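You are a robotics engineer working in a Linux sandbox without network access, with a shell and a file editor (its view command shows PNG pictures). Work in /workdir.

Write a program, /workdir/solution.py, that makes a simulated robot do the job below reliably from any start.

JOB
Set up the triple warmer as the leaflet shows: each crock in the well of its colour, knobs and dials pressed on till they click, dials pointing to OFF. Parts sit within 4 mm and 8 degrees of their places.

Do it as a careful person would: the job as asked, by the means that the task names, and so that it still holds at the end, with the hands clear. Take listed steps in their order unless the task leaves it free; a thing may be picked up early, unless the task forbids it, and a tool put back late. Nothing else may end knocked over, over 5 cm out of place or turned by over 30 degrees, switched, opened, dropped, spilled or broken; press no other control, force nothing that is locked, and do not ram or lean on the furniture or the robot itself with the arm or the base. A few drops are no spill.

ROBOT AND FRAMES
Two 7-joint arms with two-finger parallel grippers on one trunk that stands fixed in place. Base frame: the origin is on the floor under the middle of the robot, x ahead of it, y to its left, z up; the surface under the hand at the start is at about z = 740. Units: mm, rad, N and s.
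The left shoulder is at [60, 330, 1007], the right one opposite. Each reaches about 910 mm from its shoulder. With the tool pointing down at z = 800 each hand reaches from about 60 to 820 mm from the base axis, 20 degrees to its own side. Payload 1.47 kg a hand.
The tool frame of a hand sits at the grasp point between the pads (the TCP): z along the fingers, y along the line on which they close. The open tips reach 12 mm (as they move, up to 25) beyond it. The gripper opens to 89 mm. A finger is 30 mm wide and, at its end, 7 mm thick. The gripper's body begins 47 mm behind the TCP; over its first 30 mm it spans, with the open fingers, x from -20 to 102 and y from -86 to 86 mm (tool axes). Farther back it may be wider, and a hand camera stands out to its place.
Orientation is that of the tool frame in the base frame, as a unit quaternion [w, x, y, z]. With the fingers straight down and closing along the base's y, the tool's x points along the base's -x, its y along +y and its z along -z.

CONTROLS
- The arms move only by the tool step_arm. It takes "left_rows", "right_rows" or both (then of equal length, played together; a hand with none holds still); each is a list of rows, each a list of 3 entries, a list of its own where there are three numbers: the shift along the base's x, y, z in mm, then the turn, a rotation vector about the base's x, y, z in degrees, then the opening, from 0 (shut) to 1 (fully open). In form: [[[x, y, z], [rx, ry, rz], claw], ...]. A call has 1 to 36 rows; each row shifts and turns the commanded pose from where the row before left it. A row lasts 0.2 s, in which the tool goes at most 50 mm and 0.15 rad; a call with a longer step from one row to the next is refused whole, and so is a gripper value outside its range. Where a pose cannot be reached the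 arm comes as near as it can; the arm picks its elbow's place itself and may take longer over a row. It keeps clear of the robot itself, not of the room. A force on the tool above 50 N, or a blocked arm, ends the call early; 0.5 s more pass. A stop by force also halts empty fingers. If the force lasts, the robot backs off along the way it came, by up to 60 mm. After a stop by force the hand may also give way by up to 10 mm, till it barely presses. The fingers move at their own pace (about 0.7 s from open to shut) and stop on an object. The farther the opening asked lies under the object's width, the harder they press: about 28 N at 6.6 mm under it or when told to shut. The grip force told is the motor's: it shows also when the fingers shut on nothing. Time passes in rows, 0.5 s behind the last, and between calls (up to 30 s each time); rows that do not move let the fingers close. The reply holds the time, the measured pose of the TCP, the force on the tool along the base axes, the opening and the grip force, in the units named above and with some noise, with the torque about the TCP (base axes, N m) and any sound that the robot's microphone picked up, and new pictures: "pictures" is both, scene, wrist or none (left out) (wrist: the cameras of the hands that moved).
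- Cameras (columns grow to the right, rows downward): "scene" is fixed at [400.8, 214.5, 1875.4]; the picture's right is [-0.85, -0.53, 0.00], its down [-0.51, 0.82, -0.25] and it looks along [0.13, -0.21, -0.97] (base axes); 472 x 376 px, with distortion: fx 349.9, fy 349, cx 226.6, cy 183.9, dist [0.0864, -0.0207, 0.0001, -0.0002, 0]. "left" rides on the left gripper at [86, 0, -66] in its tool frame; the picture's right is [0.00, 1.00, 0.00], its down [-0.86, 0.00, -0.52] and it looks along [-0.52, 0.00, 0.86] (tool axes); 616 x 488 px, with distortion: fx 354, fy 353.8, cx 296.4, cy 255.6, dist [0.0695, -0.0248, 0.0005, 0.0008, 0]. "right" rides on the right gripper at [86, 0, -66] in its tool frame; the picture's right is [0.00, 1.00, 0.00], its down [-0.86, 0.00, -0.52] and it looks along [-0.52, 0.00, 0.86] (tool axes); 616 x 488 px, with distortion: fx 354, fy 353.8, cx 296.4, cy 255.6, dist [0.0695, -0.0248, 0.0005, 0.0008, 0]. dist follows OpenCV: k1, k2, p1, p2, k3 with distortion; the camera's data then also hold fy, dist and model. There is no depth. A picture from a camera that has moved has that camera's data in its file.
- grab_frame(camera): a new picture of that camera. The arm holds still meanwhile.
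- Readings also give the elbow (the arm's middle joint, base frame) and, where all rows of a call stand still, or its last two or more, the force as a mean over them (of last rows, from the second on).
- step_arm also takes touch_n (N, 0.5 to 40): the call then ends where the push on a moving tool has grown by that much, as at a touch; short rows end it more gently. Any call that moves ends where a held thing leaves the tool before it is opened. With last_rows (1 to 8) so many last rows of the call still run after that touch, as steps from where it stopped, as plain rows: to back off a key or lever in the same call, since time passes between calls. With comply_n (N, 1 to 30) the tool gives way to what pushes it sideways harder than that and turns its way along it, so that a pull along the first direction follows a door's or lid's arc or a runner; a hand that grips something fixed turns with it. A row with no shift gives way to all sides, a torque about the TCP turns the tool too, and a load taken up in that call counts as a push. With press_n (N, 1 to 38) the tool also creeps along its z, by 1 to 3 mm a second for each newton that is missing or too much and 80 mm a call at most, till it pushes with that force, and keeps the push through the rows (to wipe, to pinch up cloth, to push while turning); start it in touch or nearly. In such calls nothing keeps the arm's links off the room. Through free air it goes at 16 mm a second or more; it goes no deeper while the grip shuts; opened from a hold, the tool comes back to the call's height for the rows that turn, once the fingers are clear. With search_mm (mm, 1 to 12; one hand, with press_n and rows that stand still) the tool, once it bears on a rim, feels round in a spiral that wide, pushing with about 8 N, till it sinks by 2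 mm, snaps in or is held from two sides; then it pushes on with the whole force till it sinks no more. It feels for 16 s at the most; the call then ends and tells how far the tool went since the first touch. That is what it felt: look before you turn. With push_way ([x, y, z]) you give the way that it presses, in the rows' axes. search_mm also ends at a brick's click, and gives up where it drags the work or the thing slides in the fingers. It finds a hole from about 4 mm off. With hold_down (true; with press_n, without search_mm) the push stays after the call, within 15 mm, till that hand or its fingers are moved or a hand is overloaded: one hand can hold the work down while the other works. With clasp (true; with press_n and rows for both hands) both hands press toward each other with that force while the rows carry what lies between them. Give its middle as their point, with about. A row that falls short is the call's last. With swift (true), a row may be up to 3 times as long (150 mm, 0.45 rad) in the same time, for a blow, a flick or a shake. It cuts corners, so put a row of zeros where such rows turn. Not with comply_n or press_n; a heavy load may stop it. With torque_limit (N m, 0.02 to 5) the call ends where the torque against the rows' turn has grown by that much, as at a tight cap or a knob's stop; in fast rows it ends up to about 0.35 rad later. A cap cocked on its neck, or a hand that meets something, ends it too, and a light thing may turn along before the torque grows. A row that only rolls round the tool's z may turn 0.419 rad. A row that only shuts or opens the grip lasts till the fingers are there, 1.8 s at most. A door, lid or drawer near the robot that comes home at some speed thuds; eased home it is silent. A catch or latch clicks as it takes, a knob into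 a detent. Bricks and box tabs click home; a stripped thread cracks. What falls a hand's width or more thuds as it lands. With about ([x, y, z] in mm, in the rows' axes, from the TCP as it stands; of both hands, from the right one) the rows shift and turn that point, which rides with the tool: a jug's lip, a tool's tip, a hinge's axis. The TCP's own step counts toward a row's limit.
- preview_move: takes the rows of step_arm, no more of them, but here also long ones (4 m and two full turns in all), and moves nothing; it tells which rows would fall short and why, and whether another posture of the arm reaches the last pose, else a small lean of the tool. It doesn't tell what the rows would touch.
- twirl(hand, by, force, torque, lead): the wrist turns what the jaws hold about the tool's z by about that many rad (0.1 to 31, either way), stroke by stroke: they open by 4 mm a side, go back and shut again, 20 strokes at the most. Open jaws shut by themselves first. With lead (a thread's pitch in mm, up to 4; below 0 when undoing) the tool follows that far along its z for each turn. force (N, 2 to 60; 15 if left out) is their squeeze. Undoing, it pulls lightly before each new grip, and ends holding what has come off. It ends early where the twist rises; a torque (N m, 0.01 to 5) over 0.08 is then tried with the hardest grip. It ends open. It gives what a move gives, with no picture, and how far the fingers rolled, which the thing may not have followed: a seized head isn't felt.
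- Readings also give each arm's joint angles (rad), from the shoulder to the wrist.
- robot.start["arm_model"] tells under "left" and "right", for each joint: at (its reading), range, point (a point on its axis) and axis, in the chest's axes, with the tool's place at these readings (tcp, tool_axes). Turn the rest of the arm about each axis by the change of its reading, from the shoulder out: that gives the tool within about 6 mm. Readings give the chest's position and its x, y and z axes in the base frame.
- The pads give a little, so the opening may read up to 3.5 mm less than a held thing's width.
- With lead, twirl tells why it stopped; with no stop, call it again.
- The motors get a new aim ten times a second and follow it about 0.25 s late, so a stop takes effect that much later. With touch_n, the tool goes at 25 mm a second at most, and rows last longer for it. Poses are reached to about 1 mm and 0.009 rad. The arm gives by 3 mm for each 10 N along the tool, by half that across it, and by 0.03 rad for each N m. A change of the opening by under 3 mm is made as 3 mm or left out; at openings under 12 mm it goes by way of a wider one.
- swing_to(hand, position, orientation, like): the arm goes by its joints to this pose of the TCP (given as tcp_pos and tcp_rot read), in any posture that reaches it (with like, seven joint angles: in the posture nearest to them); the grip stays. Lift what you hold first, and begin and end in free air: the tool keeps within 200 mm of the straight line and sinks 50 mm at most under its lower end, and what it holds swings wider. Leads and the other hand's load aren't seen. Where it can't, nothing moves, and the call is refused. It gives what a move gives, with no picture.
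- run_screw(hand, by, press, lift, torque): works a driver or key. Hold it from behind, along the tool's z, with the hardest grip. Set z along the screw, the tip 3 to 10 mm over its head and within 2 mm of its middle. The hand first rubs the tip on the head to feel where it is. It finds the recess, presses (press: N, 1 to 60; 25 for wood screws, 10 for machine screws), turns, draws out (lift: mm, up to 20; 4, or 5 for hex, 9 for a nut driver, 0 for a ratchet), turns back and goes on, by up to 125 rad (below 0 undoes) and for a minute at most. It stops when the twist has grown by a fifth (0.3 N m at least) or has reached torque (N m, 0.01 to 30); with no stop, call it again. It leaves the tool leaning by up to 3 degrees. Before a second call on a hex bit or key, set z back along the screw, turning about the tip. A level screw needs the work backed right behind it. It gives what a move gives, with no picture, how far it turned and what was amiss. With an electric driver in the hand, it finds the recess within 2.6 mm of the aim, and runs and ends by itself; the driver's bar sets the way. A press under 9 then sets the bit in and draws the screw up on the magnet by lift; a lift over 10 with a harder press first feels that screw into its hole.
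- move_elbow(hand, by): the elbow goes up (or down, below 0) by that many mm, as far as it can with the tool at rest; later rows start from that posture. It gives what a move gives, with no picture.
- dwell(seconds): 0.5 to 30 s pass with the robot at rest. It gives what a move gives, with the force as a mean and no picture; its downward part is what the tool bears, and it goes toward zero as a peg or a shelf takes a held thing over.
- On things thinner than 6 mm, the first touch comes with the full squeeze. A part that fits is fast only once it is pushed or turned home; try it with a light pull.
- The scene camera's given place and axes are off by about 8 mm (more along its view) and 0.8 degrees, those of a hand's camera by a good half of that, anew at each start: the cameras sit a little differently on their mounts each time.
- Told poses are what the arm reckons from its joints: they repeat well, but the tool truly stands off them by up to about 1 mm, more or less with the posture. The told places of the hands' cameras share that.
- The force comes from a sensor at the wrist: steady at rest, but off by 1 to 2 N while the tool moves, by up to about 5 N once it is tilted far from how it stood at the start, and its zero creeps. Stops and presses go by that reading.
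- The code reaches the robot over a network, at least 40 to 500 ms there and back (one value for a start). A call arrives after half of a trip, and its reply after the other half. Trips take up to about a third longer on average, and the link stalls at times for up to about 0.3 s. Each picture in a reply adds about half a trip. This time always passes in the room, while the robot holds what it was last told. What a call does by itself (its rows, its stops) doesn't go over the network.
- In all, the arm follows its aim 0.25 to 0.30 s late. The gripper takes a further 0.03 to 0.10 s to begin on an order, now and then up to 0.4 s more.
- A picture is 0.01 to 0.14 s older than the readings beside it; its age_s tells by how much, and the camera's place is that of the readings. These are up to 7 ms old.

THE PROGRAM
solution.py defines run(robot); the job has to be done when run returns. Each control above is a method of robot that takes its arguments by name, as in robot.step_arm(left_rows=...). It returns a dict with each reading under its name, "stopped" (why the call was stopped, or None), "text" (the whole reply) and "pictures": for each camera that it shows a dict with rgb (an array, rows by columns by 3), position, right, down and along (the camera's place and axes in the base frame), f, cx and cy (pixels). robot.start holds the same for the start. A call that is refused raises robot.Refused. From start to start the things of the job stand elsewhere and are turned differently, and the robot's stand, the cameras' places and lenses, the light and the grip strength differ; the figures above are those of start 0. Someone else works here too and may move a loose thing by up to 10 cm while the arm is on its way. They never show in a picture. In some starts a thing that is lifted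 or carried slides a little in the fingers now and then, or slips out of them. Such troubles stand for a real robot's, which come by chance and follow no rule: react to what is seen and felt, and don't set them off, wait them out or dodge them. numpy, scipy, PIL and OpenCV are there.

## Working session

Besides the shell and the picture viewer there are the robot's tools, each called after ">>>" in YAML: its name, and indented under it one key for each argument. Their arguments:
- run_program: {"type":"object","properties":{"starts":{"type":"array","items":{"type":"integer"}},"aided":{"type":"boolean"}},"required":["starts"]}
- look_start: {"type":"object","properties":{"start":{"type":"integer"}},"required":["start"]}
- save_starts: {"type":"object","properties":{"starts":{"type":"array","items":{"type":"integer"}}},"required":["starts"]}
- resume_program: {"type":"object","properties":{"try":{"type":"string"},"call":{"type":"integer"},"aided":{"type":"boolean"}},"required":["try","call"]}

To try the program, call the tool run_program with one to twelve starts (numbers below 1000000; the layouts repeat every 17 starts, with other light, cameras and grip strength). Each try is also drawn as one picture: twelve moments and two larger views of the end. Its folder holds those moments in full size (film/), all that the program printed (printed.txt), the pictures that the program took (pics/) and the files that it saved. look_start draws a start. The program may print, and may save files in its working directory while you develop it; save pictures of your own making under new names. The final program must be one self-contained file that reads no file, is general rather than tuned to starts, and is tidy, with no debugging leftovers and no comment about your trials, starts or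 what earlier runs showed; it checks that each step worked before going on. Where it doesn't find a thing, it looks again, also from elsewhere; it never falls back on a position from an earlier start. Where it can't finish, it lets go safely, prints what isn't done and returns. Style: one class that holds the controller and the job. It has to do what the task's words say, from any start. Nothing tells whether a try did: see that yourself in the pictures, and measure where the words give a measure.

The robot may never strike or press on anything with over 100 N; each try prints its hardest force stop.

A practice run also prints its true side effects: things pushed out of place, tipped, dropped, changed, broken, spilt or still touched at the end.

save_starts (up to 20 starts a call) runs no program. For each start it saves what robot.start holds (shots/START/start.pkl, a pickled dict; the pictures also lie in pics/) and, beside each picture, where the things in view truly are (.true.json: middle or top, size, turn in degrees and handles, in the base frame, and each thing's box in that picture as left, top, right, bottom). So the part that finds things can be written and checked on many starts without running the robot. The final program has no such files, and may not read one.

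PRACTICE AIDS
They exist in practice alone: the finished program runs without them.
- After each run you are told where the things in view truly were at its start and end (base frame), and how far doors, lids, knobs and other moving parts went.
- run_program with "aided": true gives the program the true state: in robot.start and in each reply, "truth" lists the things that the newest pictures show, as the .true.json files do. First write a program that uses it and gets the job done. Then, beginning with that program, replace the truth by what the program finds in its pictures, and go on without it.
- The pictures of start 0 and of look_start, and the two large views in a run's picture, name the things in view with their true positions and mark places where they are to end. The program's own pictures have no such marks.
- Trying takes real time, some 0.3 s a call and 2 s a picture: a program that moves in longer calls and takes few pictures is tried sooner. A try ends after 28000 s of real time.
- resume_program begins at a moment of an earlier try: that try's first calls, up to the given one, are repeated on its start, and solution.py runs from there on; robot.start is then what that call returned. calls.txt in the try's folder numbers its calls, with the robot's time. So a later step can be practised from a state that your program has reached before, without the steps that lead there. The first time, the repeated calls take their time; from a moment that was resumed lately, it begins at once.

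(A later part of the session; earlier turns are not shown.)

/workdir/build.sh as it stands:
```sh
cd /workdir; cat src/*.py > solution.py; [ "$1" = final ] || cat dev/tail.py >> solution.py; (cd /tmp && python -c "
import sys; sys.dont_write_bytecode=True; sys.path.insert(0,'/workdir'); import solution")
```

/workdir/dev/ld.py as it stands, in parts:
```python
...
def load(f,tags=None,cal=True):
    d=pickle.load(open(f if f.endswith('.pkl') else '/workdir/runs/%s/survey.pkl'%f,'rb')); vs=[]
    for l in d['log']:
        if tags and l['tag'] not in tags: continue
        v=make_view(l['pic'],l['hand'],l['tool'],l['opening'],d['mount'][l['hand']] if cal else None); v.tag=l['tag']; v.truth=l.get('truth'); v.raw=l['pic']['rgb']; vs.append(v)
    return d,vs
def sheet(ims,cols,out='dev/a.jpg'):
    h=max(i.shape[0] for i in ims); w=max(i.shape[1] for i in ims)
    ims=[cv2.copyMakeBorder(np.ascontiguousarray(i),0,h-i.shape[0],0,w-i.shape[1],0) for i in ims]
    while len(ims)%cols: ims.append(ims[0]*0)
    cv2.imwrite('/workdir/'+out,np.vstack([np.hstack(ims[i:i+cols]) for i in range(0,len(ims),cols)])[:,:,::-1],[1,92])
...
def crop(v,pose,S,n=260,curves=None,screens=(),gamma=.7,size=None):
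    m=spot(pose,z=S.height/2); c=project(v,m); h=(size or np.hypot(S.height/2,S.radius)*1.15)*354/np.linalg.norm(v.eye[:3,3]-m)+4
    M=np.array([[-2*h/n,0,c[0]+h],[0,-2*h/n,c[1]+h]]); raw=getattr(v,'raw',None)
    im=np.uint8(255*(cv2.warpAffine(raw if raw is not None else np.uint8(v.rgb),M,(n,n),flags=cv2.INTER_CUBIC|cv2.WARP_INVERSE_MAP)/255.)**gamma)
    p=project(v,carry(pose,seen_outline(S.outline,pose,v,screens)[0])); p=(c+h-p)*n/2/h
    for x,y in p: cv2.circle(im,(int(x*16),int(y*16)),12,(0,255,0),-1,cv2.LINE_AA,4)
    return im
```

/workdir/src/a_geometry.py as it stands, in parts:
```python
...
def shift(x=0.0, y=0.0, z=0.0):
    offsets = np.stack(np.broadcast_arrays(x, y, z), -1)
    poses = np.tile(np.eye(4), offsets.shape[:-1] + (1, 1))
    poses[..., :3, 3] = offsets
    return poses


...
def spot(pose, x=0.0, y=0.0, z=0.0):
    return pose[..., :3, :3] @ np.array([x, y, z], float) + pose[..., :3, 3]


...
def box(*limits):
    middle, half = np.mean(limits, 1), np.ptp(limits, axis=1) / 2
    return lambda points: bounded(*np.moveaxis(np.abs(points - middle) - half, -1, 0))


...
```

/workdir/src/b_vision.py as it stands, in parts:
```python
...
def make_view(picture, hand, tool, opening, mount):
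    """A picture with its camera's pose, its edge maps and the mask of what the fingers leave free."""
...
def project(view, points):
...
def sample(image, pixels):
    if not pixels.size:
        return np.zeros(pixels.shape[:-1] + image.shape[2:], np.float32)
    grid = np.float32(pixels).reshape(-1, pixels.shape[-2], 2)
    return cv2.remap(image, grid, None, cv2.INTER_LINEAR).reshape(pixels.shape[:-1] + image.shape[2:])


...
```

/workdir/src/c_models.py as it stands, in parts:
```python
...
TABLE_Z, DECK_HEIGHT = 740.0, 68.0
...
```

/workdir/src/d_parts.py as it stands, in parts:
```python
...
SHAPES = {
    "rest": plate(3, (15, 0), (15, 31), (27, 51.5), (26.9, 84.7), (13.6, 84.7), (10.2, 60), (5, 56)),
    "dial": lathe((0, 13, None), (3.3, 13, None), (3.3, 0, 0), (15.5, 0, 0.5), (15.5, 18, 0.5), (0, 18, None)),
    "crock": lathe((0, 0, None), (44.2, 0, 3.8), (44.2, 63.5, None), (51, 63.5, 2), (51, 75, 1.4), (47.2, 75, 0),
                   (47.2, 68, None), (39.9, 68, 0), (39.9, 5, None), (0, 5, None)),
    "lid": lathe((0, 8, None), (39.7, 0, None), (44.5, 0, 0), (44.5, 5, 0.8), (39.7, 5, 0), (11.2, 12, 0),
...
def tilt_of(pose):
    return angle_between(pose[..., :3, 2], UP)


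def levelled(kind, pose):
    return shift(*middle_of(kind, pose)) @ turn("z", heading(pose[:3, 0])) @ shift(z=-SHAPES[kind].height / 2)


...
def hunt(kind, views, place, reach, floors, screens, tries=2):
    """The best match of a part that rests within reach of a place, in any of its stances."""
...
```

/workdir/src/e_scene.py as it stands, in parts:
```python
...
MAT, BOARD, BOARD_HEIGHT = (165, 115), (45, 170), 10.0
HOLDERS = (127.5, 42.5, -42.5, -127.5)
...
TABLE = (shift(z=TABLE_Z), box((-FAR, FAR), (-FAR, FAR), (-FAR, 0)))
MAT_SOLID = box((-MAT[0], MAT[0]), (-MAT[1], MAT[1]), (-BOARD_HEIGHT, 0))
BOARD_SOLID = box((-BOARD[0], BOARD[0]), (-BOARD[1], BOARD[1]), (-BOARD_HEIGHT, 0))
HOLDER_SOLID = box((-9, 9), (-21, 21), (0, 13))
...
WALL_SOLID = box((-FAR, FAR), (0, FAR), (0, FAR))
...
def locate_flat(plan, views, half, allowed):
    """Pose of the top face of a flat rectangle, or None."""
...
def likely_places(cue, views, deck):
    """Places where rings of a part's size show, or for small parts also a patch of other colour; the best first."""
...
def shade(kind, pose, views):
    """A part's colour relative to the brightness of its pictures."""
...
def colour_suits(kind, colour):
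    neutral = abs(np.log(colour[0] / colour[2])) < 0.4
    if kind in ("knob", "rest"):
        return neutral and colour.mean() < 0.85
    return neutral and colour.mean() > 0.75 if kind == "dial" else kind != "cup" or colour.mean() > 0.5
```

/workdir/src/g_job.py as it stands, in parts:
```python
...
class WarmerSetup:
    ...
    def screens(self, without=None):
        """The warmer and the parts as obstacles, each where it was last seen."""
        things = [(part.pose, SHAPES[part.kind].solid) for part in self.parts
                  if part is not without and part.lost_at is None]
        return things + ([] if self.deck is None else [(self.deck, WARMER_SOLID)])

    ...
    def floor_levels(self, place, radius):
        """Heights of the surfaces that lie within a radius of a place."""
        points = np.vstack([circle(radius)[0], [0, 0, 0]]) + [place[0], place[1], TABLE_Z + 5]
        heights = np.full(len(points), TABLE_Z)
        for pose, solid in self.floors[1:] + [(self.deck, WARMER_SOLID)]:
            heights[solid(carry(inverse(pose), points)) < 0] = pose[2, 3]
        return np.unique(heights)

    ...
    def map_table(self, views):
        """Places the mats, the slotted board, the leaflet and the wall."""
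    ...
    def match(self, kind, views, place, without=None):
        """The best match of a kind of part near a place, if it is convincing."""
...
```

```bash
cd /workdir && sed -n 1,330p src/g_job.py
```

```text
# ---------------------------------------------------------------------------------------------
# The controller and the job
# ---------------------------------------------------------------------------------------------

class Setback(Exception):
    """A step went wrong; it may work when tried again after a new look."""


class WarmerSetup:
    def __init__(self, robot):
        self.robot = robot
        self.readings = dict(robot.start)
        self.claw = dict.fromkeys(HANDS, 1.0)
        self.mount = dict.fromkeys(HANDS)
        self.lens = {}
        self.away = set(HANDS)
        self.load = None
        self.deck = None
        self.parts, self.seats = [], list_seats()
        self.overview = []
        self.flats, self.holders = [], []
        self.floors = [(shift(z=140) @ TABLE[0], TABLE[1])]
        self.fixtures = [(shift(y=490), WALL_SOLID)]

    # ----- The robot -------------------------------------------------------------------------

    def command(self, control, **arguments):
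        reply = getattr(self.robot, control)(**arguments)
        self.readings.update(reply)
        return reply

    def tool(self, hand):
        pose = shift(*self.readings[hand + "_tcp_pos"])
        pose[:3, :3] = Rotation.from_quat(np.roll(self.readings[hand + "_tcp_rot"], -1)).as_matrix()
        return pose

    def joints(self, hand):
        return np.array(self.readings[hand + "_joint angles"])

    def opening(self, hand):
        return self.readings[hand + "_opening"]

    def force(self, hand):
        return np.array(self.readings[hand + "_contact_force"])

    def step(self, hand, offset=(0, 0, 0), rotation=(0, 0, 0), rows=1, **options):
        row = [(np.array(offset) / rows).tolist(), (np.array(rotation) / rows).tolist(), self.claw[hand]]
        reply = self.command("step_arm", **{hand + "_rows": [row] * rows}, **options)
        self.check_load(hand)
        return reply

    def glide(self, hand, goal, speed=100.0, **options):
        """Moves in a straight line; tells whether something stopped the move."""
        here = self.tool(hand)
        offset, rotation = spot(goal) - spot(here), untwist(goal @ inverse(here))[3:]
        rows = np.ceil(max(np.linalg.norm(offset) / (0.2 * speed), np.linalg.norm(rotation) / 4))
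        return bool(self.step(hand, offset, rotation, int(np.clip(rows, 1, 36)), **options)["stopped"])

    def set_opening(self, hand, opening):
        claw = float(np.clip(opening / FULL_OPENING, 0, 1))
        if claw != self.claw[hand]:
            self.claw[hand] = claw
            self.step(hand)

    def check_load(self, hand):
        if self.load and self.opening(hand) < self.load.width - 6:
            part, self.load = self.load.part, None
            part.lost_at = spot(self.tool(hand))
            raise Setback(f"the {part.kind} slipped out of the fingers")

    def swing(self, hand, goal):
        reply = self.command("swing_to", hand=hand, position=spot(goal).tolist(), like=posture(hand, goal)[0].tolist(),
                             orientation=np.roll(Rotation.from_matrix(goal[:3, :3]).as_quat(), 1).tolist())
        self.check_load(hand)
        if reply["stopped"]:
            raise Setback(f"the {hand} arm was stopped on its way: {reply['stopped']}")

    def travel(self, hand, goal):
        """Swings through free air, by way of higher poses where the direct way isn't clear."""
        for other in self.away - {hand}:
            self.park(other)
        self.away.add(hand)
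        self.route(hand, goal)

    def park(self, hand):
        self.route(hand, parked(hand))
        self.away.discard(hand)

    def route(self, hand, goal):
        first, last = raised(hand, self.tool(hand)), raised(hand, goal)
        ways = [[], [first], [last], [first, last], [first, parked(hand)], [first, parked(hand), last]]
        ranked = []
        for way in ways:
            joints, strain = posture(hand, np.array(way + [goal]))
            if np.isfinite(strain[:-1]).all():
                stops = np.vstack([self.joints(hand), joints])
                gaps = self.room(hand, np.vstack([np.linspace(a, b, 25) for a, b in zip(stops, stops[1:])]))
                ranked.append((len(way) - min(gaps.min(), 25) / 3 - gaps.mean() / 5, len(ranked), way))
        for _, _, way in sorted(ranked)[:3]:
            try:
                for pose in way + [goal]:
                    self.swing(hand, pose)
                return
            except self.robot.Refused:
                continue
        raise Setback(f"the {hand} arm found no way")

    def room(self, hand, joints):
        """How far the arm, its gripper and its load stay from everything, at each set of joint angles."""
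        balls = padded_gripper(self.opening(hand))
        if self.load:
            hull = carry(self.load.pose, SHAPES[self.load.part.kind].hull)
            balls = np.vstack([balls, np.c_[hull, np.zeros(len(hull))]])
        solids = self.floors + self.obstacles(hand, self.load and self.load.part)
        return np.minimum(clearance(carry(arm_frames(hand, joints)[2], balls[:, :3]), balls[:, 3], solids, 40.0),
                          clearance(*arm_balls(hand, joints), solids, 40.0))

    def look(self, hand):
        picture = self.command("grab_frame", camera=hand)["pictures"][hand]
        self.lens[hand] = make_view(picture, hand, self.tool(hand), self.opening(hand), self.mount[hand])
        return self.lens[hand]

    # ----- What is where ---------------------------------------------------------------------

    def screens(self, without=None):
        """The warmer and the parts as obstacles, each where it was last seen."""
        things = [(part.pose, SHAPES[part.kind].solid) for part in self.parts
                  if part is not without and part.lost_at is None]
        return things + ([] if self.deck is None else [(self.deck, WARMER_SOLID)])

    def obstacles(self, hand, without=None):
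        other = -SIDE[hand]
        idle_arm = (shift(y=330 * other), box((0, 440), (-70, 70), (1055, 1500)))
        pedestals = [(shift(*SHOULDER[side]), PEDESTAL_SOLID) for side in HANDS]
        return self.screens(without) + self.fixtures + self.holders + pedestals + [idle_arm]

    def floor_levels(self, place, radius):
        """Heights of the surfaces that lie within a radius of a place."""
        points = np.vstack([circle(radius)[0], [0, 0, 0]]) + [place[0], place[1], TABLE_Z + 5]
        heights = np.full(len(points), TABLE_Z)
        for pose, solid in self.floors[1:] + [(self.deck, WARMER_SOLID)]:
            heights[solid(carry(inverse(pose), points)) < 0] = pose[2, 3]
        return np.unique(heights)

    def open_views(self, hand, tools):
        """Those tool poses that the arm can take with room to spare, and the strain of each."""
        joints, strain = posture(hand, tools)
        good = np.isfinite(strain)
        good[good] = self.room(hand, joints[good]) > 12
        return tools[good], strain[good] + 0.15 * np.abs(joints[good, 6])

    def eyes_at(self, hand, tools):
        return tools @ inverse(self.lens[hand].tool) @ self.lens[hand].eye

    def coverage(self, hand, eyes, points):
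        """How well a camera at each of these poses would show each point, from 0 to 1."""
        view = Record(**{**vars(self.lens[hand]), "eye": np.eye(4)})
        free = cv2.erode(view.free, np.ones((21, 21), np.uint8))
        return sample(free, project(view, carry(inverse(eyes), points)))

    def tour(self, hand, tools):
        """Takes a picture from each of these poses, always going on to the nearest."""
        tools, views = list(tools), []
        self.set_opening(hand, 0)
        while tools:
            distances = np.abs(posture(hand, np.array(tools))[0] - self.joints(hand)).max(1)
            self.travel(hand, tools.pop(distances.argmin()))
            views.append(self.look(hand))
        return views

    def find_warmer(self):
        for x, y in ((520, 120), (520, -120), (430, 0), (600, 0), (520, 280), (520, -280)):
            hand = "left" if y > 0 else "right"
            deck = locate_deck(*self.tour(hand, [shift(x, y, 1090) @ turn("y", -38) @ POINT_DOWN]))
            if deck is not None:
                return deck
        raise Setback("the warmer wasn't found")

    def move_deck(self, deck):
        for seat in self.seats:
            if seat.part:
                seat.part.pose = deck @ inverse(self.deck) @ seat.part.pose
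        self.deck = deck

    def calibrate_camera(self, hand):
        """Finds the camera's error on its mount from views of the deck that differ as much as they can."""
        target = spot(self.deck, y=60 * SIDE[hand])
        tools, costs = self.open_views(hand, viewpoints(target, 240, range(-165, 166, 15), range(-15, 61, 15), (31, 16)))
        costs = 0.4 * costs + np.maximum(angle_between(spot(tools, *CAMERA_AT) - target, UP) - 40, 0) / 20
        chosen = [costs.argmin()]
        while len(chosen) < 6:
            novelty = np.linalg.norm(tools[:, None, :3, :3] - tools[chosen, :3, :3], axis=(2, 3)).min(1)
            chosen.append(np.argmax(novelty - costs))
        views = self.tour(hand, tools[chosen])
        deck, mount = calibrate(self.deck, views)
        for view in views:
            mount_camera(view, mount)
        if support(deck_outline, deck, views) < 0.6:
            raise Setback(f"the {hand} camera's pictures don't match the warmer")
        self.deck, self.mount[hand] = deck, mount

    def scan(self, hand, middle, half, most):
        """Takes pictures from above until they cover a part of the table."""
        points = plan_grid((middle[0], middle[1], TABLE_Z + 35), half, 25).reshape(-1, 3)
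        targets = plan_grid((middle[0], middle[1], TABLE_Z + 15), half, 70) + np.random.uniform(0, 50, 3) * [1, 1, 0]
        tools, costs = self.open_views(hand, viewpoints(targets, 380, range(-90, 91, 30), (20, 35, 50), (31,)))
        if not len(tools):
            return []
        self.set_opening(hand, 0)
        eyes = self.eyes_at(hand, tools)
        steepness = np.clip((48 - angle_between(spot(eyes)[:, None] - points, UP)) / 20, 0, 1)
        quality, seen, chosen = self.coverage(hand, eyes, points) * steepness, np.zeros(len(points)), []
        while len(chosen) < most and (len(chosen) < 2 or np.mean(0.2 ** seen) > 0.05):
            chosen.append(np.argmax(quality @ 0.2 ** seen / (1 + 0.3 * costs)))
            seen, costs[chosen[-1]] = seen + quality[chosen[-1]], np.inf
        return self.tour(hand, tools[chosen])

    def scan_side(self, hand):
        return self.scan(hand, spot(self.deck) + [-45, 285 * SIDE[hand], 0], (265, 290), 7)

    def survey(self):
        self.deck = self.find_warmer()
        self.fixtures = [(shift(y=self.deck[1, 3] + 570), WALL_SOLID),
                         (self.deck @ shift(160, 0, -DECK_HEIGHT), box((0, 300), (-300, 300), (0, 300)))]
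        views = []
        for hand in sorted(HANDS, key=lambda hand: hand not in self.away):
            self.calibrate_camera(hand)
            views += self.scan_side(hand)
        self.map_table(views)
        self.parts = []
        for attempt in range(3):
            self.find_parts(views)
            if not self.missing():
                return
            views = [view for hand in HANDS for view in self.scan_side(hand)]
        raise Setback("not found: " + ", ".join(self.missing()))

    def map_table(self, views):
        """Places the mats, the slotted board, the leaflet and the wall."""
        top, low = (plan_of(views, self.deck, TABLE_Z + height) for height in (BOARD_HEIGHT, 0))
        x, y, _ = np.moveaxis(carry(inverse(self.deck), top.grid), -1, 0)
        mats = [locate_flat(top, views, MAT, (side * y > 280) & (np.abs(x) < 200)) for side in (1, -1)]
        board = locate_flat(top, views, BOARD, (x < -130) & (x > -280) & (np.abs(y) < 150))
        self.floors = [TABLE] + [(pose, MAT_SOLID) for pose in mats if pose is not None]
        if board is not None:
            self.floors.append((board, BOARD_SOLID))
            self.holders = [(board @ shift(y=offset), HOLDER_SOLID) for offset in HOLDERS]
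        leaflet = locate_leaflet(low, (x > 130) & (np.abs(y) < 150))
        leaflet = self.fixtures[-1] if leaflet is None else (leaflet @ turn("y", LEAFLET_LEAN), LEAFLET_SOLID)
        wall = shift(y=locate_side(low, self.deck, 1))
        self.fixtures = [(wall, WALL_SOLID), (wall, SILL_SOLID), leaflet]

    def missing(self):
        found = [part.kind for part in self.parts if part.lost_at is None]
        return [kind for kind in SEATING if found.count(kind) < sum(seat.kind == kind for seat in self.seats)]

    def find_parts(self, views):
        """Looks in these pictures for the parts that are missing, the large ones first."""
        for cue, kinds in (("crock", ["crock"]), ("lid", ["lid"]), ("holder", ["rest"]),
                           ("small", ["dial", "knob", "cup", "rest"])):
            if not set(kinds) & set(self.missing()):
                continue
            places = [spot(pose) for pose, _ in self.holders] if cue == "holder" else likely_places(cue, views, self.deck)
            for place in itertools.islice(filter(self.is_open, places), 30):
                matches = [self.match(kind, views, place) for kind in kinds if kind in self.missing()]
                match = max(filter(None, matches), key=lambda match: match.support, default=None)
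                if match:
                    self.register(match)
        crocks = [part for part in self.parts if part.kind == "crock"]
        if len(crocks) == len(STATIONS):
            for crock, colour in zip(sorted(crocks, key=lambda crock: -redness(crock.shade)), STATIONS):
                crock.colour = colour

    def is_open(self, place):
        """Whether a place lies on the table, off the leaflet and off the parts that are known."""
        x, y, _ = spot(inverse(self.deck), *place)
        point = np.array([[place[0], place[1], TABLE_Z + 15]])
        others = [part for part in self.parts if part.lost_at is None]
        return (-310 < x < 300 and abs(y) < 600 and clearance(point, np.zeros(1), self.fixtures) > 0 and all(
            np.linalg.norm((middle_of(part.kind, part.pose) - place)[:2]) > SHAPES[part.kind].radius for part in others))

    def match(self, kind, views, place, without=None):
        """The best match of a kind of part near a place, if it is convincing."""
        views = [view for view in views if sample(view.free, project(view, place[None]))[0] > 0.5]
        views = sorted(views, key=lambda view: np.linalg.norm(spot(view.eye) - place))[:4]
        if not views:
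            return None
        screens = self.screens(without)
        reach = 27 if kind == "cup" else 12
        match = hunt(kind, views, place, reach, self.floor_levels(place, reach + SHAPES[kind].radius), screens)
        match.shade = shade(kind, match.pose, views)
        hull = carry(match.pose, SHAPES[kind].hull)
        apart = clearance(hull, np.zeros(len(hull)), screens + self.floors) > -6
        return match if match.support > 0.36 and apart and colour_suits(kind, match.shade) else None

    def register(self, match):
        part = next((part for part in self.parts if part.kind == match.kind and part.lost_at is not None), None)
        if part is None:
            part = Record(kind=match.kind, colour=None, shade=match.shade, places=[])
            self.parts.append(part)
        part.pose, part.lost_at = match.pose, None

    def find_again(self, part):
        """Looks for a part around where it was lost, and then on the whole table."""
        place = part.lost_at
        hand = nearest_hand(place)
        self.find_parts(self.scan(hand, place, (130, 130), 4))
        for _ in range(2):
            if part.lost_at is not None:
                self.find_parts([view for hand in HANDS for view in self.scan_side(hand)])
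        if part.lost_at is not None:
            raise Setback(f"the {part.kind} wasn't found again")

    def close_views(self, part, count, hand=None):
        """Takes pictures of a part from near by, from directions that differ."""
        shape, target = SHAPES[part.kind], middle_of(part.kind, part.pose)
        hand = hand or nearest_hand(target)
        self.set_opening(hand, 0)
        tools = np.vstack([viewpoints(target, distance + shape.radius, range(-165, 166, 15), range(-30, 61, 15), (25, 10))
                           for distance in (175, 240)])
        tools, costs = self.open_views(hand, tools)
        if not len(tools):
            raise Setback(f"the {part.kind} can't be seen from near by")
        eyes, hull = self.eyes_at(hand, tools), carry(part.pose, shape.hull[::1 + len(shape.hull) // 12])
        sights, screens = spot(eyes) - target, self.screens(part) + self.fixtures
        costs += 3 * (1 - self.coverage(hand, eyes, hull).mean(1)) + np.linalg.norm(sights, axis=1) / 100
        costs += np.maximum(np.abs(angle_between(sights, UP) - 36) - 6, 0) / 15
        near = np.argsort(costs)[:120]
        costs = costs[near] + [3 * (1 - in_sight(hull, spot(eye), screens).mean()) for eye in eyes[near]]
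        chosen = [near[costs.argmin()]]
```

```bash
cd /workdir && sed -n 330,640p src/g_job.py
```

```text
        chosen = [near[costs.argmin()]]
        while len(chosen) < count:
            apart = angle_between(sights[near, None], sights[chosen]).min(1)
            chosen.append(near[np.argmin(costs + np.maximum(65 - apart, 0) / 20)])
        return self.tour(hand, tools[chosen])

    def measure(self, part):
        """Brings a loose part's pose up to date from close views."""
        if part.lost_at is not None:
            self.find_again(part)
        views = self.close_views(part, 2 if tilt_of(part.pose) < 20 else 3)
        place, screens = middle_of(part.kind, part.pose), self.screens(part)
        match = self.match(part.kind, views, place, part)
        if not match:
            part.lost_at = place
            raise Setback(f"the {part.kind} isn't where it was")
        part.pose = fit_part(part.kind, match.pose, views, screens, (3, 3, 3, 5, 5, 5), rounds=((3, 2, 2),))
        if tilt_of(part.pose) < LEVEL[part.kind]:
            part.pose = fit_part(part.kind, levelled(part.kind, part.pose), views, screens, (2, 2, 2, 0.01, 0.01, 2),
                                 rounds=((3, 2),))
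        if part.kind == "dial" and tilt_of(part.pose) < 60:
            marked = with_pointer(part.pose, views, screens)
            part.pose = part.pose @ shift(z=SHAPES["dial"].height) @ turn("x", 180) if marked is None else marked

    def track_deck(self, view):
        """Brings the warmer's pose up to date; tells whether the picture shows it about where it was."""
        screens = self.screens()[:-1]
        deck = fit(deck_outline, self.deck, [view], (4, 4, 1, 0.01, 0.01, 1), screens, ((12, 9, 6), (4, 3, 2, 2)))
        found = support(deck_outline, deck, [view], screens) > 0.45
        if found:
            self.move_deck(deck)
        return found

    # ----- Planning --------------------------------------------------------------------------

    def seat_pose(self, seat):
        return (seat.carrier.part.pose if seat.carrier else self.deck) @ seat.offset

    def plan_move(self, part, goals, goal_costs, entry=0, keep_spin=False):
        """The easiest way to take a part and bring it into one of the goal poses, or None.

        The part's spin about its own axis is free, unless it has to be kept.
        """
        spins = SPINS[::12] if part.kind == "rest" else SPINS
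        if tilt_of(part.pose) > 16 and tilt_of(part.pose) < 164 and part.kind != "rest":
            spins = turn("z", heading(part.pose[2, :3])) @ SPINS[::12]
        lift, best = 45 + max(entry, 15), Record(cost=12.0)
        for spare in (14, 6):
            for hand in sorted(HANDS, key=lambda hand: hand != nearest_hand(spot(part.pose))):
                obstacles = self.obstacles(hand, part)
                for grip in sorted(grips_of(part.kind), key=lambda grip: abs(grip.lean)):
                    balls = padded_gripper(grip.width, grip.width + spare)
                    picks = part.pose @ spins @ grip.tools[:, None]
                    taking = grip.costs[:, None] + efforts(hand, picks, lift, balls, self.floors, obstacles, best.cost)
                    rows = np.flatnonzero(taking.min(1) < best.cost)
                    if not len(rows):
                        continue
                    puts = (goals @ spins if keep_spin else goals) @ grip.tools[rows, None]
                    putting = goal_costs + efforts(hand, puts, lift, balls, self.floors, obstacles,
                                                   best.cost - taking.min() - np.min(goal_costs))
                    for row, put, cost in zip(rows, puts, putting):
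                        j = np.argmin(cost + taking[row] * keep_spin if keep_spin else cost)
                        i = j if keep_spin else taking[row].argmin()
                        if taking[row, i] + cost[j] < best.cost:
                            best = Record(cost=taking[row, i] + cost[j], hand=hand, grip=grip, spare=spare, lift=lift,
                                          pick=picks[row, i], put=put[j], spin=spins[i])
            if hasattr(best, "hand"):
                return best
        return None

    def plan_seating(self, part, seat):
        if tilt_of(part.pose) > (16 if part.kind in ("crock", "lid") else 6) and part.kind != "rest":
            return None
        spins = {"rest": SPINS[::12], "dial": SPINS[:1]}.get(part.kind, SPINS)
        return self.plan_move(part, self.seat_pose(seat) @ spins, 0, seat.entry, keep_spin=part.kind == "dial")

    def free_places(self, part):
        """Level places on the table with room around them, as poses, and their costs."""
        radius = SHAPES[part.kind].radius
        points = plan_grid(spot(self.deck, -20), (175, 540), 20).reshape(-1, 3)
        column = points[:, None] * [1, 1, 0] + [(0, 0, TABLE_Z + z) for z in (14, 30, 60)]
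        gaps = clearance(column, np.zeros(3), self.screens(part) + self.fixtures + self.holders, 110.0) - radius
        reach = np.min([np.linalg.norm((points - SHOULDER[hand])[:, :2], axis=1) for hand in HANDS], 0)
        costs = np.where(gaps > 15, (np.maximum(80 - gaps, 0) / 35) ** 2 + ((reach - 450) / 160) ** 2, np.inf)
        places, place_costs = list(part.places), []
        for index in np.argsort(costs):
            if len(place_costs) == 8 or costs[index] > 8:
                break
            if all(np.linalg.norm((points[index] - other)[:2]) > 55 for other in places):
                levels = self.floor_levels(points[index], radius + 18)
                if len(levels) == 1:
                    places.append(np.r_[points[index, :2], levels[0]])
                    place_costs.append(costs[index])
        return np.reshape(places[len(part.places):], (-1, 3)), np.array(place_costs)

    def plan_relay(self, part):
        """A move that sets a part down at a better place: upright if it can be, else on its side."""
        places, costs = self.free_places(part)
        yaws = np.arange(0, 360, 30.0)
        for tilts in RELAY_TILTS[part.kind] if len(places) else ():
            tilt, yaw = np.array(list(itertools.product(tilts, yaws))).T
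            goals = shift(*places.T)[:, None] @ shift(z=np.where(np.abs(tilt) > 45, 2, 0)) @ stance(part.kind, tilt, yaw)
            extra = np.abs(np.abs(tilt) - tilts[0]) / 15
            if tilts[0]:
                inward = unit([(SHOULDER[nearest_hand(place)] - place) * [1, 1, 0] for place in places])
                extra = extra + 0.7 * (1 - np.sum(goals[..., :3, 2] * inward[:, None], -1))
            move = self.plan_move(part, goals.reshape(-1, 4, 4), (costs[:, None] + extra).ravel())
            if move:
                return move
        return None

    # ----- Handling --------------------------------------------------------------------------

    def pick_up(self, part, move):
        hand, kind = move.hand, part.kind
        grasp = inverse(part.pose) @ move.pick
        self.travel(hand, lifted(move.pick, move.lift))
        self.set_opening(hand, move.grip.width + move.spare)
        self.confirm(part, self.look(hand))
        self.glide(hand, lifted(part.pose @ grasp, move.lift - 10))
        self.glide(hand, part.pose @ grasp, 25, touch_n=5)
        if np.linalg.norm(spot(self.tool(hand)) - spot(part.pose @ grasp)) > 3:
            self.back_off(hand)
            raise Setback(f"the fingers met something on the way to the {kind}")
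        self.set_opening(hand, 0)
        if abs(self.opening(hand) - move.grip.width + 1) > 4:
            self.set_opening(hand, move.grip.width + move.spare)
            self.back_off(hand)
            raise Setback(f"the fingers didn't close on the {kind} as they should")
        self.load = Record(part=part, width=self.opening(hand), spare=move.spare, site=move.spin @ move.grip.site,
                           pose=inverse(self.tool(hand)) @ part.pose)
        self.load.pose[1, 3] -= spot(self.load.pose @ self.load.site)[1]
        if self.glide(hand, shift(z=move.lift) @ self.tool(hand), 60):
            raise Setback(f"the {kind} didn't come free")

    def confirm(self, part, view):
        """Checks in a last picture that a part hasn't moved, and takes over its exact place."""
        screens = self.screens(part)
        pose = fit_part(part.kind, part.pose, [view], screens, (3, 3, 0.3, 0.3, 0.3, 1.5), rounds=((8, 5, 3), (2, 2)))
        outline = SHAPES[part.kind].outline
        if len(seen_outline(outline, part.pose, view, screens)[0]) < 15:
            return
        if np.linalg.norm(spot(pose) - spot(part.pose)) > 4 or support(outline, pose, [view], screens) < 0.25:
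            raise Setback(f"the {part.kind} has moved")
        part.pose = pose

    def back_off(self, hand, height=55):
        self.glide(hand, lifted(self.tool(hand), height), 60)

    def let_go(self, hand):
        load, self.load = self.load, None
        load.part.pose = self.tool(hand) @ load.pose
        self.set_opening(hand, load.width + load.spare)
        self.back_off(hand)

    def see_load(self, view):
        """Brings the held part's pose in the hand up to date."""
        load, kind = self.load, self.load.part.kind
        screens = self.screens(load.part)
        pivot = view.tool @ shift(*spot(load.pose @ load.site))
        slack = (2, 1, 2, 3, 4, 3) if kind == "crock" else (2, 0.4, 2, 0.6, 4, 0.6)
        options = []
        for x, z, lean in ((0, 0, 0), (4, 0, 0), (-4, 0, 0), (0, 4, 0), (0, 8, 0), (0, 0, 10), (0, 0, -10)):
            start = pivot @ shift(x, 0, z) @ turn("y", lean) @ inverse(pivot) @ view.tool @ load.pose
            pose = fit_part(kind, start, [view], screens, slack, pivot)
            values = edge_support(view, *placed(pose, seen_outline(SHAPES[kind].outline, pose, view, screens)))[0]
            options.append((np.sum(values) / (len(values) + 10) - 0.06 * bool(x or z or lean), len(options), pose))
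        score, _, pose = max(options)
        if score > 0.25:
            marked = with_pointer(pose, [view], screens) if kind == "dial" else None
            load.pose = inverse(view.tool) @ (pose if marked is None else marked)
        load.part.pose = view.tool @ load.pose

    def see_seat(self, hand, seat):
        """Takes a picture and brings the load, the warmer and what carries the seat up to date."""
        view = self.look(hand)
        if self.load:
            self.see_load(view)
        if not self.track_deck(view):
            raise Setback("the warmer isn't where it was")
        if seat.carrier:
            base = seat.carrier.part
            base.pose = fit_part(base.kind, base.pose, [view], self.screens(base), (2, 2, 0.5, 0.2, 0.2, 0.01),
                                 rounds=((5, 3), (2, 2)))
        return view

    def seated_tool(self, hand, seat):
        """The tool pose that puts the held part into its seat with the least turning."""
        pose = self.seat_pose(seat)
        spin = heading((inverse(pose) @ self.tool(hand) @ self.load.pose)[:3, 0])
        spin = {"dial": 0, "rest": 180 * round(spin / 180)}.get(seat.kind, spin)
        return pose @ turn("z", spin) @ inverse(self.load.pose)

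    def insert(self, hand, seat, move):
        self.travel(hand, shift(z=move.lift) @ move.put)
        for attempt in range(3):
            for height in (seat.entry + 9, seat.entry + 4):
                self.see_seat(hand, seat)
                self.glide(hand, shift(z=height) @ self.seated_tool(hand, seat), 25, touch_n=5)
            goal = self.seated_tool(hand, seat)
            self.glide(hand, shift(z=-5) @ goal, 12, touch_n=5)
            if self.tool(hand)[2, 3] - goal[2, 3] < 4:
                self.let_go(hand)
                return
            self.glide(hand, shift(z=seat.entry + 25) @ goal, 60)
        raise Setback(f"the {seat.name} doesn't go in")

    def set_down(self, hand, move):
        part = self.load.part
        goal = move.put @ inverse(move.pick) @ part.pose
        self.travel(hand, shift(z=move.lift) @ move.put)
        self.see_load(self.look(hand))
        put = goal @ inverse(self.load.pose)
        self.glide(hand, shift(z=12) @ put, 25, touch_n=4)
        self.glide(hand, shift(z=-3 if tilt_of(goal) < 45 else 0) @ put, 10, touch_n=3)
        part.places.append(spot(goal))
        self.let_go(hand)

    def check_seated(self, hand, seat, part):
        """Checks in a picture that a part sits in its seat, and a dial that it points to OFF."""
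        view = self.see_seat(hand, seat)
        screens, wanted = self.screens(part), self.seat_pose(seat)
        part.pose = fit_part(part.kind, part.pose, [view], screens, (2, 2, 2, 2, 2, 2))
        miss = inverse(wanted) @ part.pose
        good = np.linalg.norm(spot(miss)) < 4 and tilt_of(miss) < 6
        if good and part.kind == "dial":
            marked = with_pointer(part.pose, [view], screens)
            good = marked is not None and angle_between(marked[:3, 0], wanted[:3, 0]) < 5
        if not good or support(SHAPES[part.kind].outline, part.pose, [view], screens) < 0.25:
            raise Setback(f"the {seat.name} doesn't sit right")
        part.pose = wanted @ shift(*spot(miss)[:2]) @ turn("z", heading(miss[:3, 0]))

    def press_home(self, seat, hand):
        """Presses on a part's top with the edge of the closed fingertips until it snaps."""
        part = seat.part
        leans = np.array([8, -8, 16, -16, 24, 32, 40])
        tips = shift(z=SHAPES[part.kind].height) @ turn("y", -leans) @ POINT_DOWN
        touches = (SPINS[:, None] @ tips @ shift(14 * np.sign(leans), 0, -tip_reach(0))).reshape(-1, 4, 4)
        costs = {side: efforts(side, part.pose @ touches, 50, padded_gripper(0), self.floors, self.obstacles(side, part))
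                 + 0.3 * (side != hand) for side in HANDS}
        hand = min(HANDS, key=lambda side: costs[side].min())
        touch = touches[costs[hand].argmin()]
        self.travel(hand, shift(z=50) @ part.pose @ touch)
        self.set_opening(hand, 0)
        self.see_seat(hand, seat)
        self.glide(hand, shift(z=8) @ part.pose @ touch, 25, touch_n=5)
        self.glide(hand, shift(z=-4) @ part.pose @ touch, 10, touch_n=3)
        for force in (12, 20, 28, 38):
            reply = self.step(hand, rows=5, press_n=force, push_way=[0, 0, -1], comply_n=2)
            if "snap" in reply["text"]:
                break
        self.back_off(hand)

    # ----- The job ---------------------------------------------------------------------------

    def choose_part(self, seat):
        seated = [other.part for other in self.seats]
        loose = [part for part in self.parts if part.kind == seat.kind and part.colour in (None, seat.colour)
                 and not any(part is other for other in seated)]
        return min(loose, key=lambda part: np.linalg.norm(spot(part.pose) - spot(self.seat_pose(seat))))

    def install(self, seat):
        part = self.choose_part(seat)
        for attempt in range(8):
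            try:
                self.measure(part)
                move = self.plan_seating(part, seat)
                if move:
                    self.pick_up(part, move)
                    self.insert(move.hand, seat, move)
                    self.check_seated(move.hand, seat, part)
                    seat.part = part
                    if seat.kind in PRESSED_ON:
                        self.press_home(seat, move.hand)
                    return
                move = self.plan_relay(part)
                if not move:
                    raise Setback(f"there is no way to take the {part.kind}")
                self.pick_up(part, move)
                self.set_down(move.hand, move)
            except Setback as setback:
                print(f"{seat.name}: {setback}")
                if self.load:
                    raise
        raise Setback(f"gave up on the {seat.name}")

    def run(self):
        try:
            self.survey()
            for seat in self.seats:
                self.install(seat)
        except Setback as setback:
            print("Stopped:", setback)
        for hand in list(self.away):
            self.park(hand)
        undone = [seat.name for seat in self.seats if not seat.part]
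        print("Not done: " + ", ".join(undone) if undone else "The warmer is set up.")


def run(robot):
    WarmerSetup(robot).run()
```

```bash
cd /workdir && cat >> dev/ld.py <<'E'
def lv(run,n):
    d=pickle.load(open(glob.glob('/workdir/runs/%s*/v/%03d.pkl'%(run,n))[0],'rb')); p=dict(d['pic']); p['rgb']=cv2.imdecode(p['rgb'],1)
    v=make_view(p,d['hand'],d['tool'],d['opening'],d['mount']); v.raw=p['rgb']; v.d=d; v.n=n; return v
def lab(im,t):
    im=np.ascontiguousarray(im).copy(); cv2.putText(im,str(t),(4,16),0,.55,(255,255,0),2); return im
E
ls runs/011_start1/v | wc -l; cat > /tmp/t.py <<'E'
exec(open('dev/ld.py').read())
vs=[lv('011',i) for i in range(0,28)]
sheet([lab(cv2.resize(v.raw,None,fx=.45,fy=.45),'%d %s'%(v.n,v.hand)) for v in vs],6)
E
python /tmp/t.py; grep -n "start 1\b" -A20 dev/truths.txt | head -30
```

```text
64
```

View /workdir/dev/a.jpg

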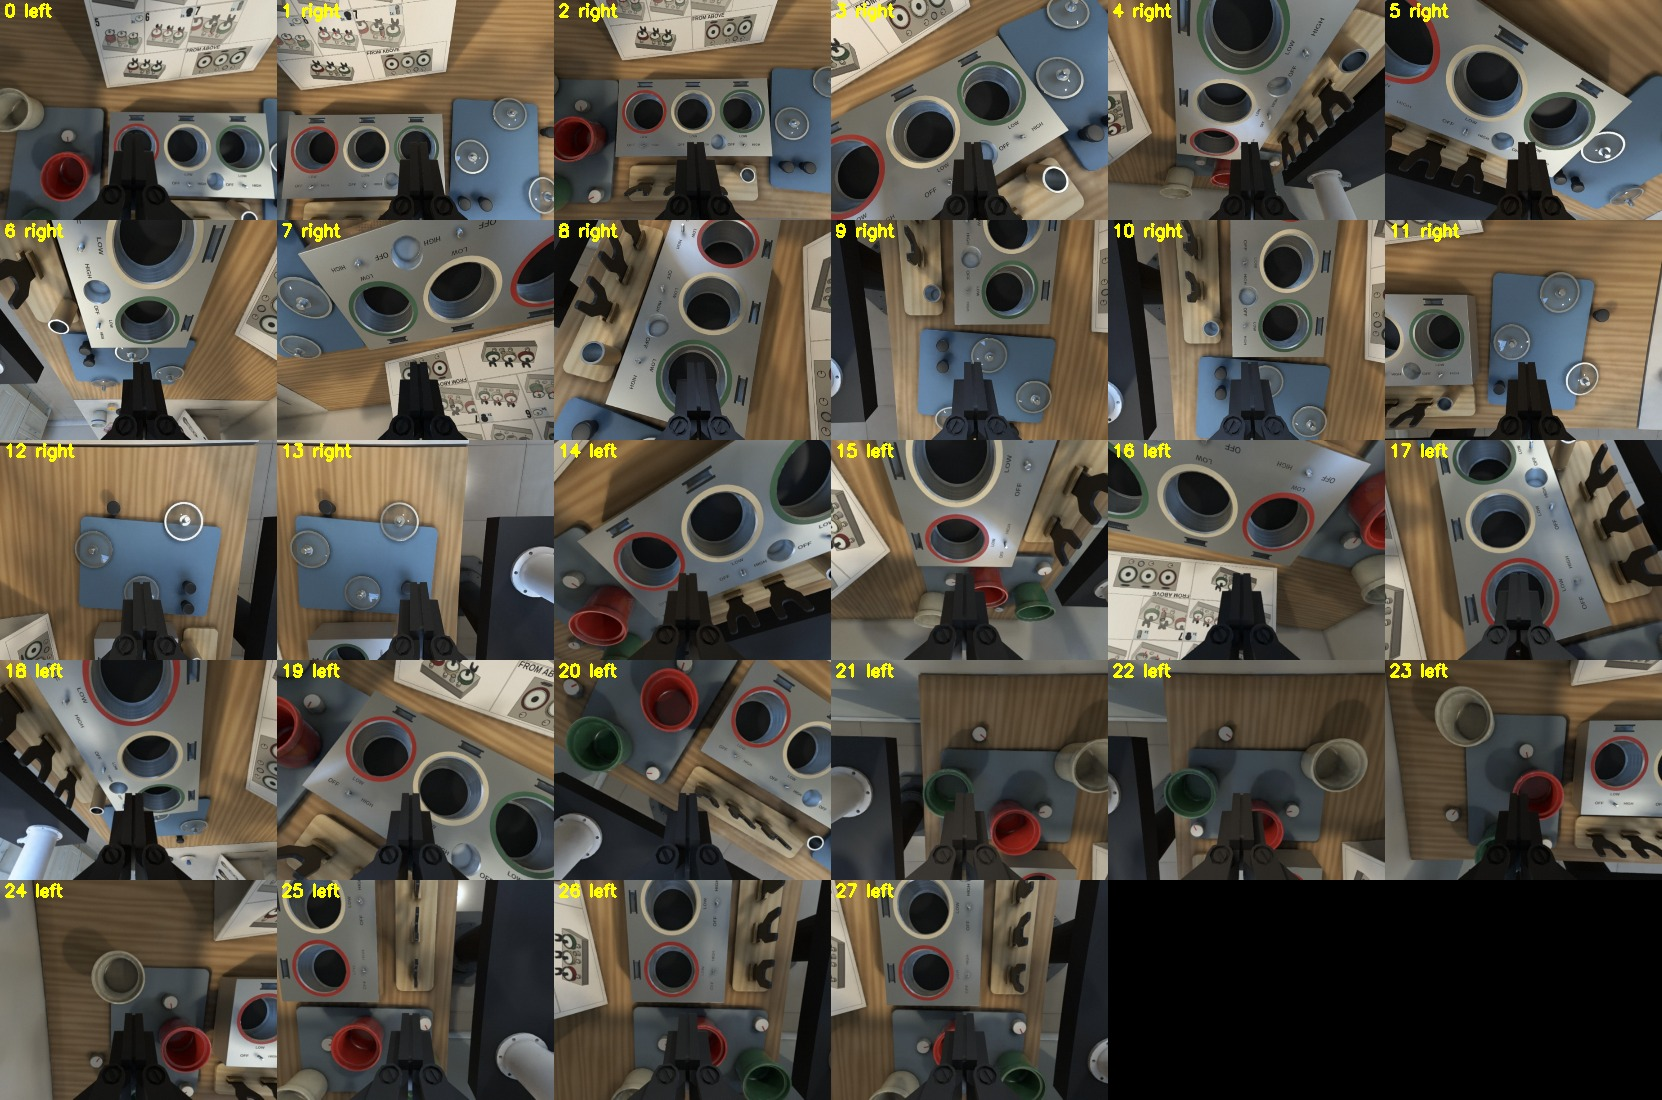

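```bash
cd /workdir && cat >> dev/ld.py <<'E'
def fake(n=1):
    s=pickle.load(open('/workdir/shots/%d/start.pkl'%n,'rb')); return WarmerSetup(Record(start=s,Refused=RuntimeError))
E
ls shots | tr '\n' ' '; cat > /tmp/t.py <<'E'
exec(open('dev/ld.py').read())
vs=[lv('011',i) for i in list(range(8,14))+list(range(20,27))]
w=fake(); w.deck=vs[-1].d['deck']; w.fixtures=[(shift(y=w.deck[1, 3] + 570), WALL_SOLID),(w.deck @ shift(160, 0, -DECK_HEIGHT), box((0, 300), (-300, 300), (0, 300)))]
w.map_table(vs); print([spot(h[0]) for h in w.holders])
ims=[]
for h in w.holders:
    place=spot(h[0])
    views = [view for view in vs if sample(view.free, project(view, place[None]))[0] > 0.5]
    views = sorted(views, key=lambda view: np.linalg.norm(spot(view.eye) - place))[:4]
    m=hunt('rest',views,place,12,w.floor_levels(place,39),w.screens()); print([v.n for v in views],spot(m.pose),tilt_of(m.pose),m.support,m.evidence,shade('rest',m.pose,views))
    ims+=[crop(v,m.pose,SHAPES['rest']) for v in views]+[np.zeros((260,260,3),'u1')]*(4-len(views))
sheet(ims,4)
E
python /tmp/t.py
```

```text
0 1 10 11 12 13 14 15 16 2 3 4 5 6 7 8 9 [array([334.51, 120.28, 750.  ]), array([334.86,  35.28, 750.  ]), array([335.21, -49.72, 750.  ]), array([ 335.57, -134.72,  750.  ])]
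[25, 20, 26, 8] [333.7  119.13 749.49] 1.8878598795760906 0.5379533758693905 83.89588050587652 [0.53 0.48 0.37]
[8, 25, 10, 26] [333.57  31.96 749.53] 1.4586688280698035 0.4710434369969812 93.52676091133971 [0.42 0.37 0.3 ]
[8, 10, 9, 25] [333.49 -52.13 748.97] 1.6111913929351704 0.4811794663081173 95.12673938286456 [0.52 0.45 0.34]
[8, 9, 10, 11] [ 325.71 -176.74  750.2 ] 89.12015781314665 0.13361069560628658 -19.09999833222161 [1.9  1.74 1.41]
```

View /workdir/dev/a.jpg

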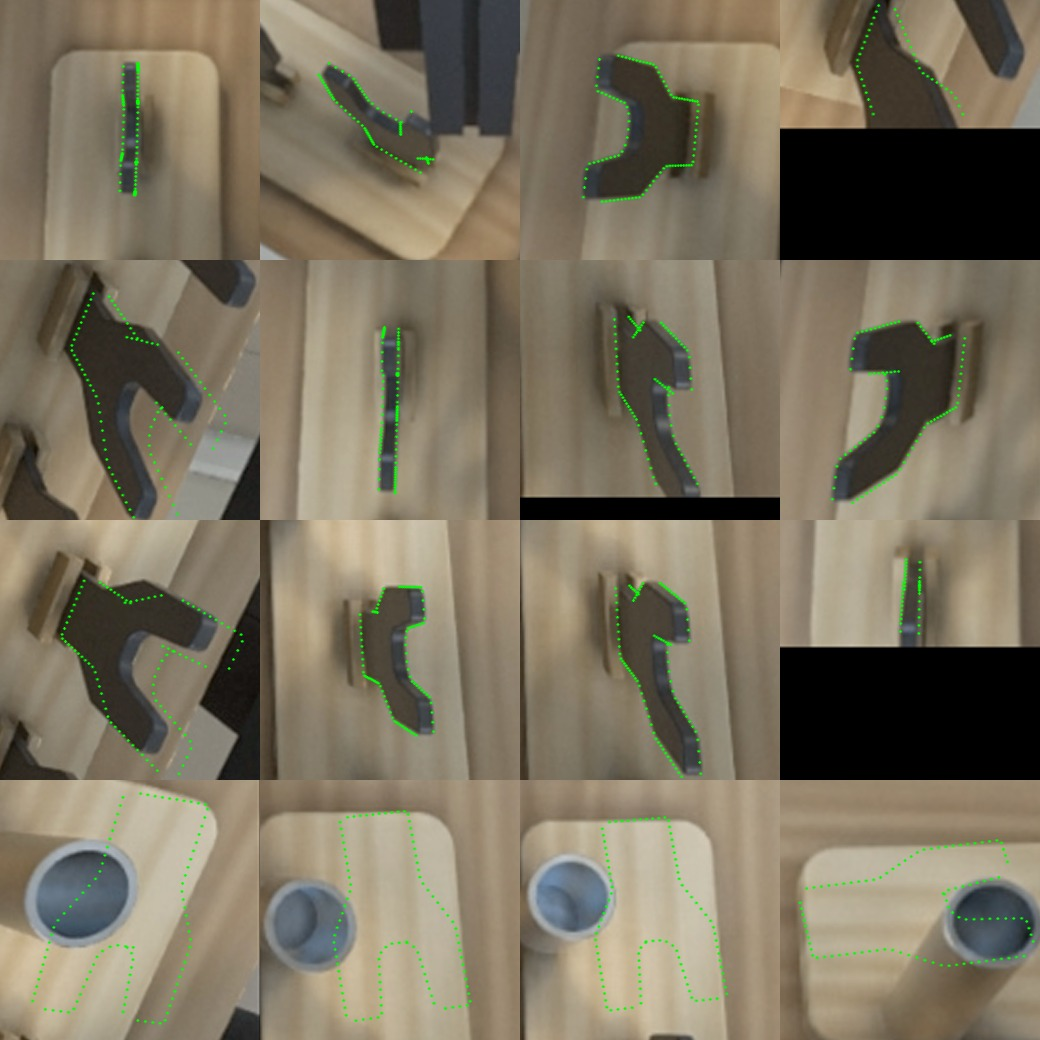

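```bash
cd /workdir && python - <<'E'
import re
p='src/e_scene.py'; s=open(p).read()
s=s.replace('''    neutral = abs(np.log(colour[0] / colour[2])) < 0.4
''','''    neutral = abs(np.log(colour[0] / colour[2])) < 0.7
''')
open(p,'w').write(s)
p='src/g_job.py'; s=open(p).read()
s=s.replace('''        self.overview = []
        self.flats, self.holders = [], []
''','''        self.board, self.holders = None, []
''')
s=s.replace('''        board = locate_flat(top, views, BOARD, (x < -130) & (x > -280) & (np.abs(y) < 150))
        self.floors = [TABLE] + [(pose, MAT_SOLID) for pose in mats if pose is not None]
        if board is not None:
            self.floors.append((board, BOARD_SOLID))
            self.holders = [(board @ shift(y=offset), HOLDER_SOLID) for offset in HOLDERS]
''','''        self.board = locate_flat(top, views, BOARD, (x < -130) & (x > -280) & (np.abs(y) < 150))
        flats = [(pose, MAT_SOLID) for pose in mats] + [(self.board, BOARD_SOLID)]
        self.floors = [TABLE] + [flat for flat in flats if flat[0] is not None]
''')
s=s.replace('''            places = [spot(pose) for pose, _ in self.holders] if cue == "holder" else likely_places(cue, views, self.deck)
''','''            if cue == "holder":
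                places = [] if self.board is None else [spot(self.board, y=offset) for offset in HOLDERS]
            else:
                places = likely_places(cue, views, self.deck)
''')
s=s.replace('''            self.parts.append(part)
        part.pose''','''            self.parts.append(part)
            if match.kind == "rest" and tilt_of(match.pose) < 20:
                self.holders.append((levelled("rest", match.pose), HOLDER_SOLID))
        part.pose''')
s=s.replace('''            seen, costs[chosen[-1]] = seen + quality[chosen[-1]], np.inf
''','''            seen += quality[chosen[-1]]
            costs[np.linalg.norm(spot(eyes) - spot(eyes[chosen[-1]]), axis=1) < 100] += 5
''')
open(p,'w').write(s)
E
sh build.sh
```

```text
(no output)
```

>>> run_program:
  starts: [1]

```text
start 1: the program ran to its end; ended at 691 s after 398 calls; force stops 0; side effects: none; picture: runs/012_start1/film.png
truly, at the start (base frame, mm): triple warmer middle [505.0, -8.0, 780.0], turned -90.0 degrees; small red crock middle [454.0, 270.0, 787.0], turned -91.0 degrees; small lid middle [395.0, -455.0, 763.0], turned -44.0 degrees; lid rest middle [335.0, 117.0, 792.0], turned -90.0 degrees; small cream crock middle [601.0, 409.0, 787.0], turned -170.0 degrees; small lid middle [491.0, -277.0, 764.0], turned -85.0 degrees; lid rest middle [335.0, 32.0, 792.0], turned -90.0 degrees; small green crock middle [317.0, 351.0, 787.0], turned 26.0 degrees; small lid middle [606.0, -387.0, 764.0], turned -113.0 degrees; lid rest middle [335.0, -53.0, 792.0], turned -90.0 degrees; spoon cup middle [368.0, -132.0, 781.0], turned 38.0 degrees; lid knob middle [378.0, -298.0, 763.0], turned 71.0 degrees; grey dial middle [310.0, 240.0, 759.0], turned -62.0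 degrees; lid knob middle [555.0, -482.0, 753.0], turned 146.0 degrees; grey dial middle [381.0, 472.0, 749.0], turned 144.0 degrees; lid knob middle [380.0, -246.0, 763.0], turned -40.0 degrees
truly, at the end (base frame, mm): triple warmer middle [505.0, -8.0, 780.0], turned -90.0 degrees; small red crock middle [454.0, 270.0, 787.0], turned -91.0 degrees; small lid middle [395.0, -455.0, 763.0], turned -44.0 degrees; lid rest middle [335.0, 117.0, 792.0], turned -90.0 degrees; small cream crock middle [601.0, 409.0, 787.0], turned -170.0 degrees; small lid middle [491.0, -277.0, 764.0], turned -85.0 degrees; lid rest middle [335.0, 32.0, 792.0], turned -90.0 degrees; small green crock middle [317.0, 351.0, 787.0], turned 26.0 degrees; small lid middle [606.0, -387.0, 764.0], turned -113.0 degrees; lid rest middle [584.0, -128.0, 831.0], turned -90.0 degrees; spoon cup middle [368.0, -132.0, 781.0], turned 38.0 degrees; lid knob middle [378.0, -298.0, 763.0], turned 71.0 degrees; grey dial middle [310.0, 240.0, 759.0], turned -62.0 degrees; lid knob middle [555.0, -482.0, 753.0], turned 146.0 degrees; grey dial middle [381.0, 472.0, 749.0], turned 144.0 degrees; lid knob middle [380.0, -246.0, 763.0], turned -40.0 degrees
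green rest: the green rest doesn't sit right
green rest: the rest isn't where it was
green rest: the rest wasn't found again
green rest: the rest wasn't found again
green rest: the rest isn't where it was
green rest: the rest wasn't found again
green rest: the rest wasn't found again
green rest: the rest wasn't found again
Stopped: gave up on the green rest
Not done: green rest, cream rest, red rest, green dial, cream dial, red dial, green crock, cream crock, red crock, red lid, cream lid, green lid, red knob, cream knob, green knob, cup
```

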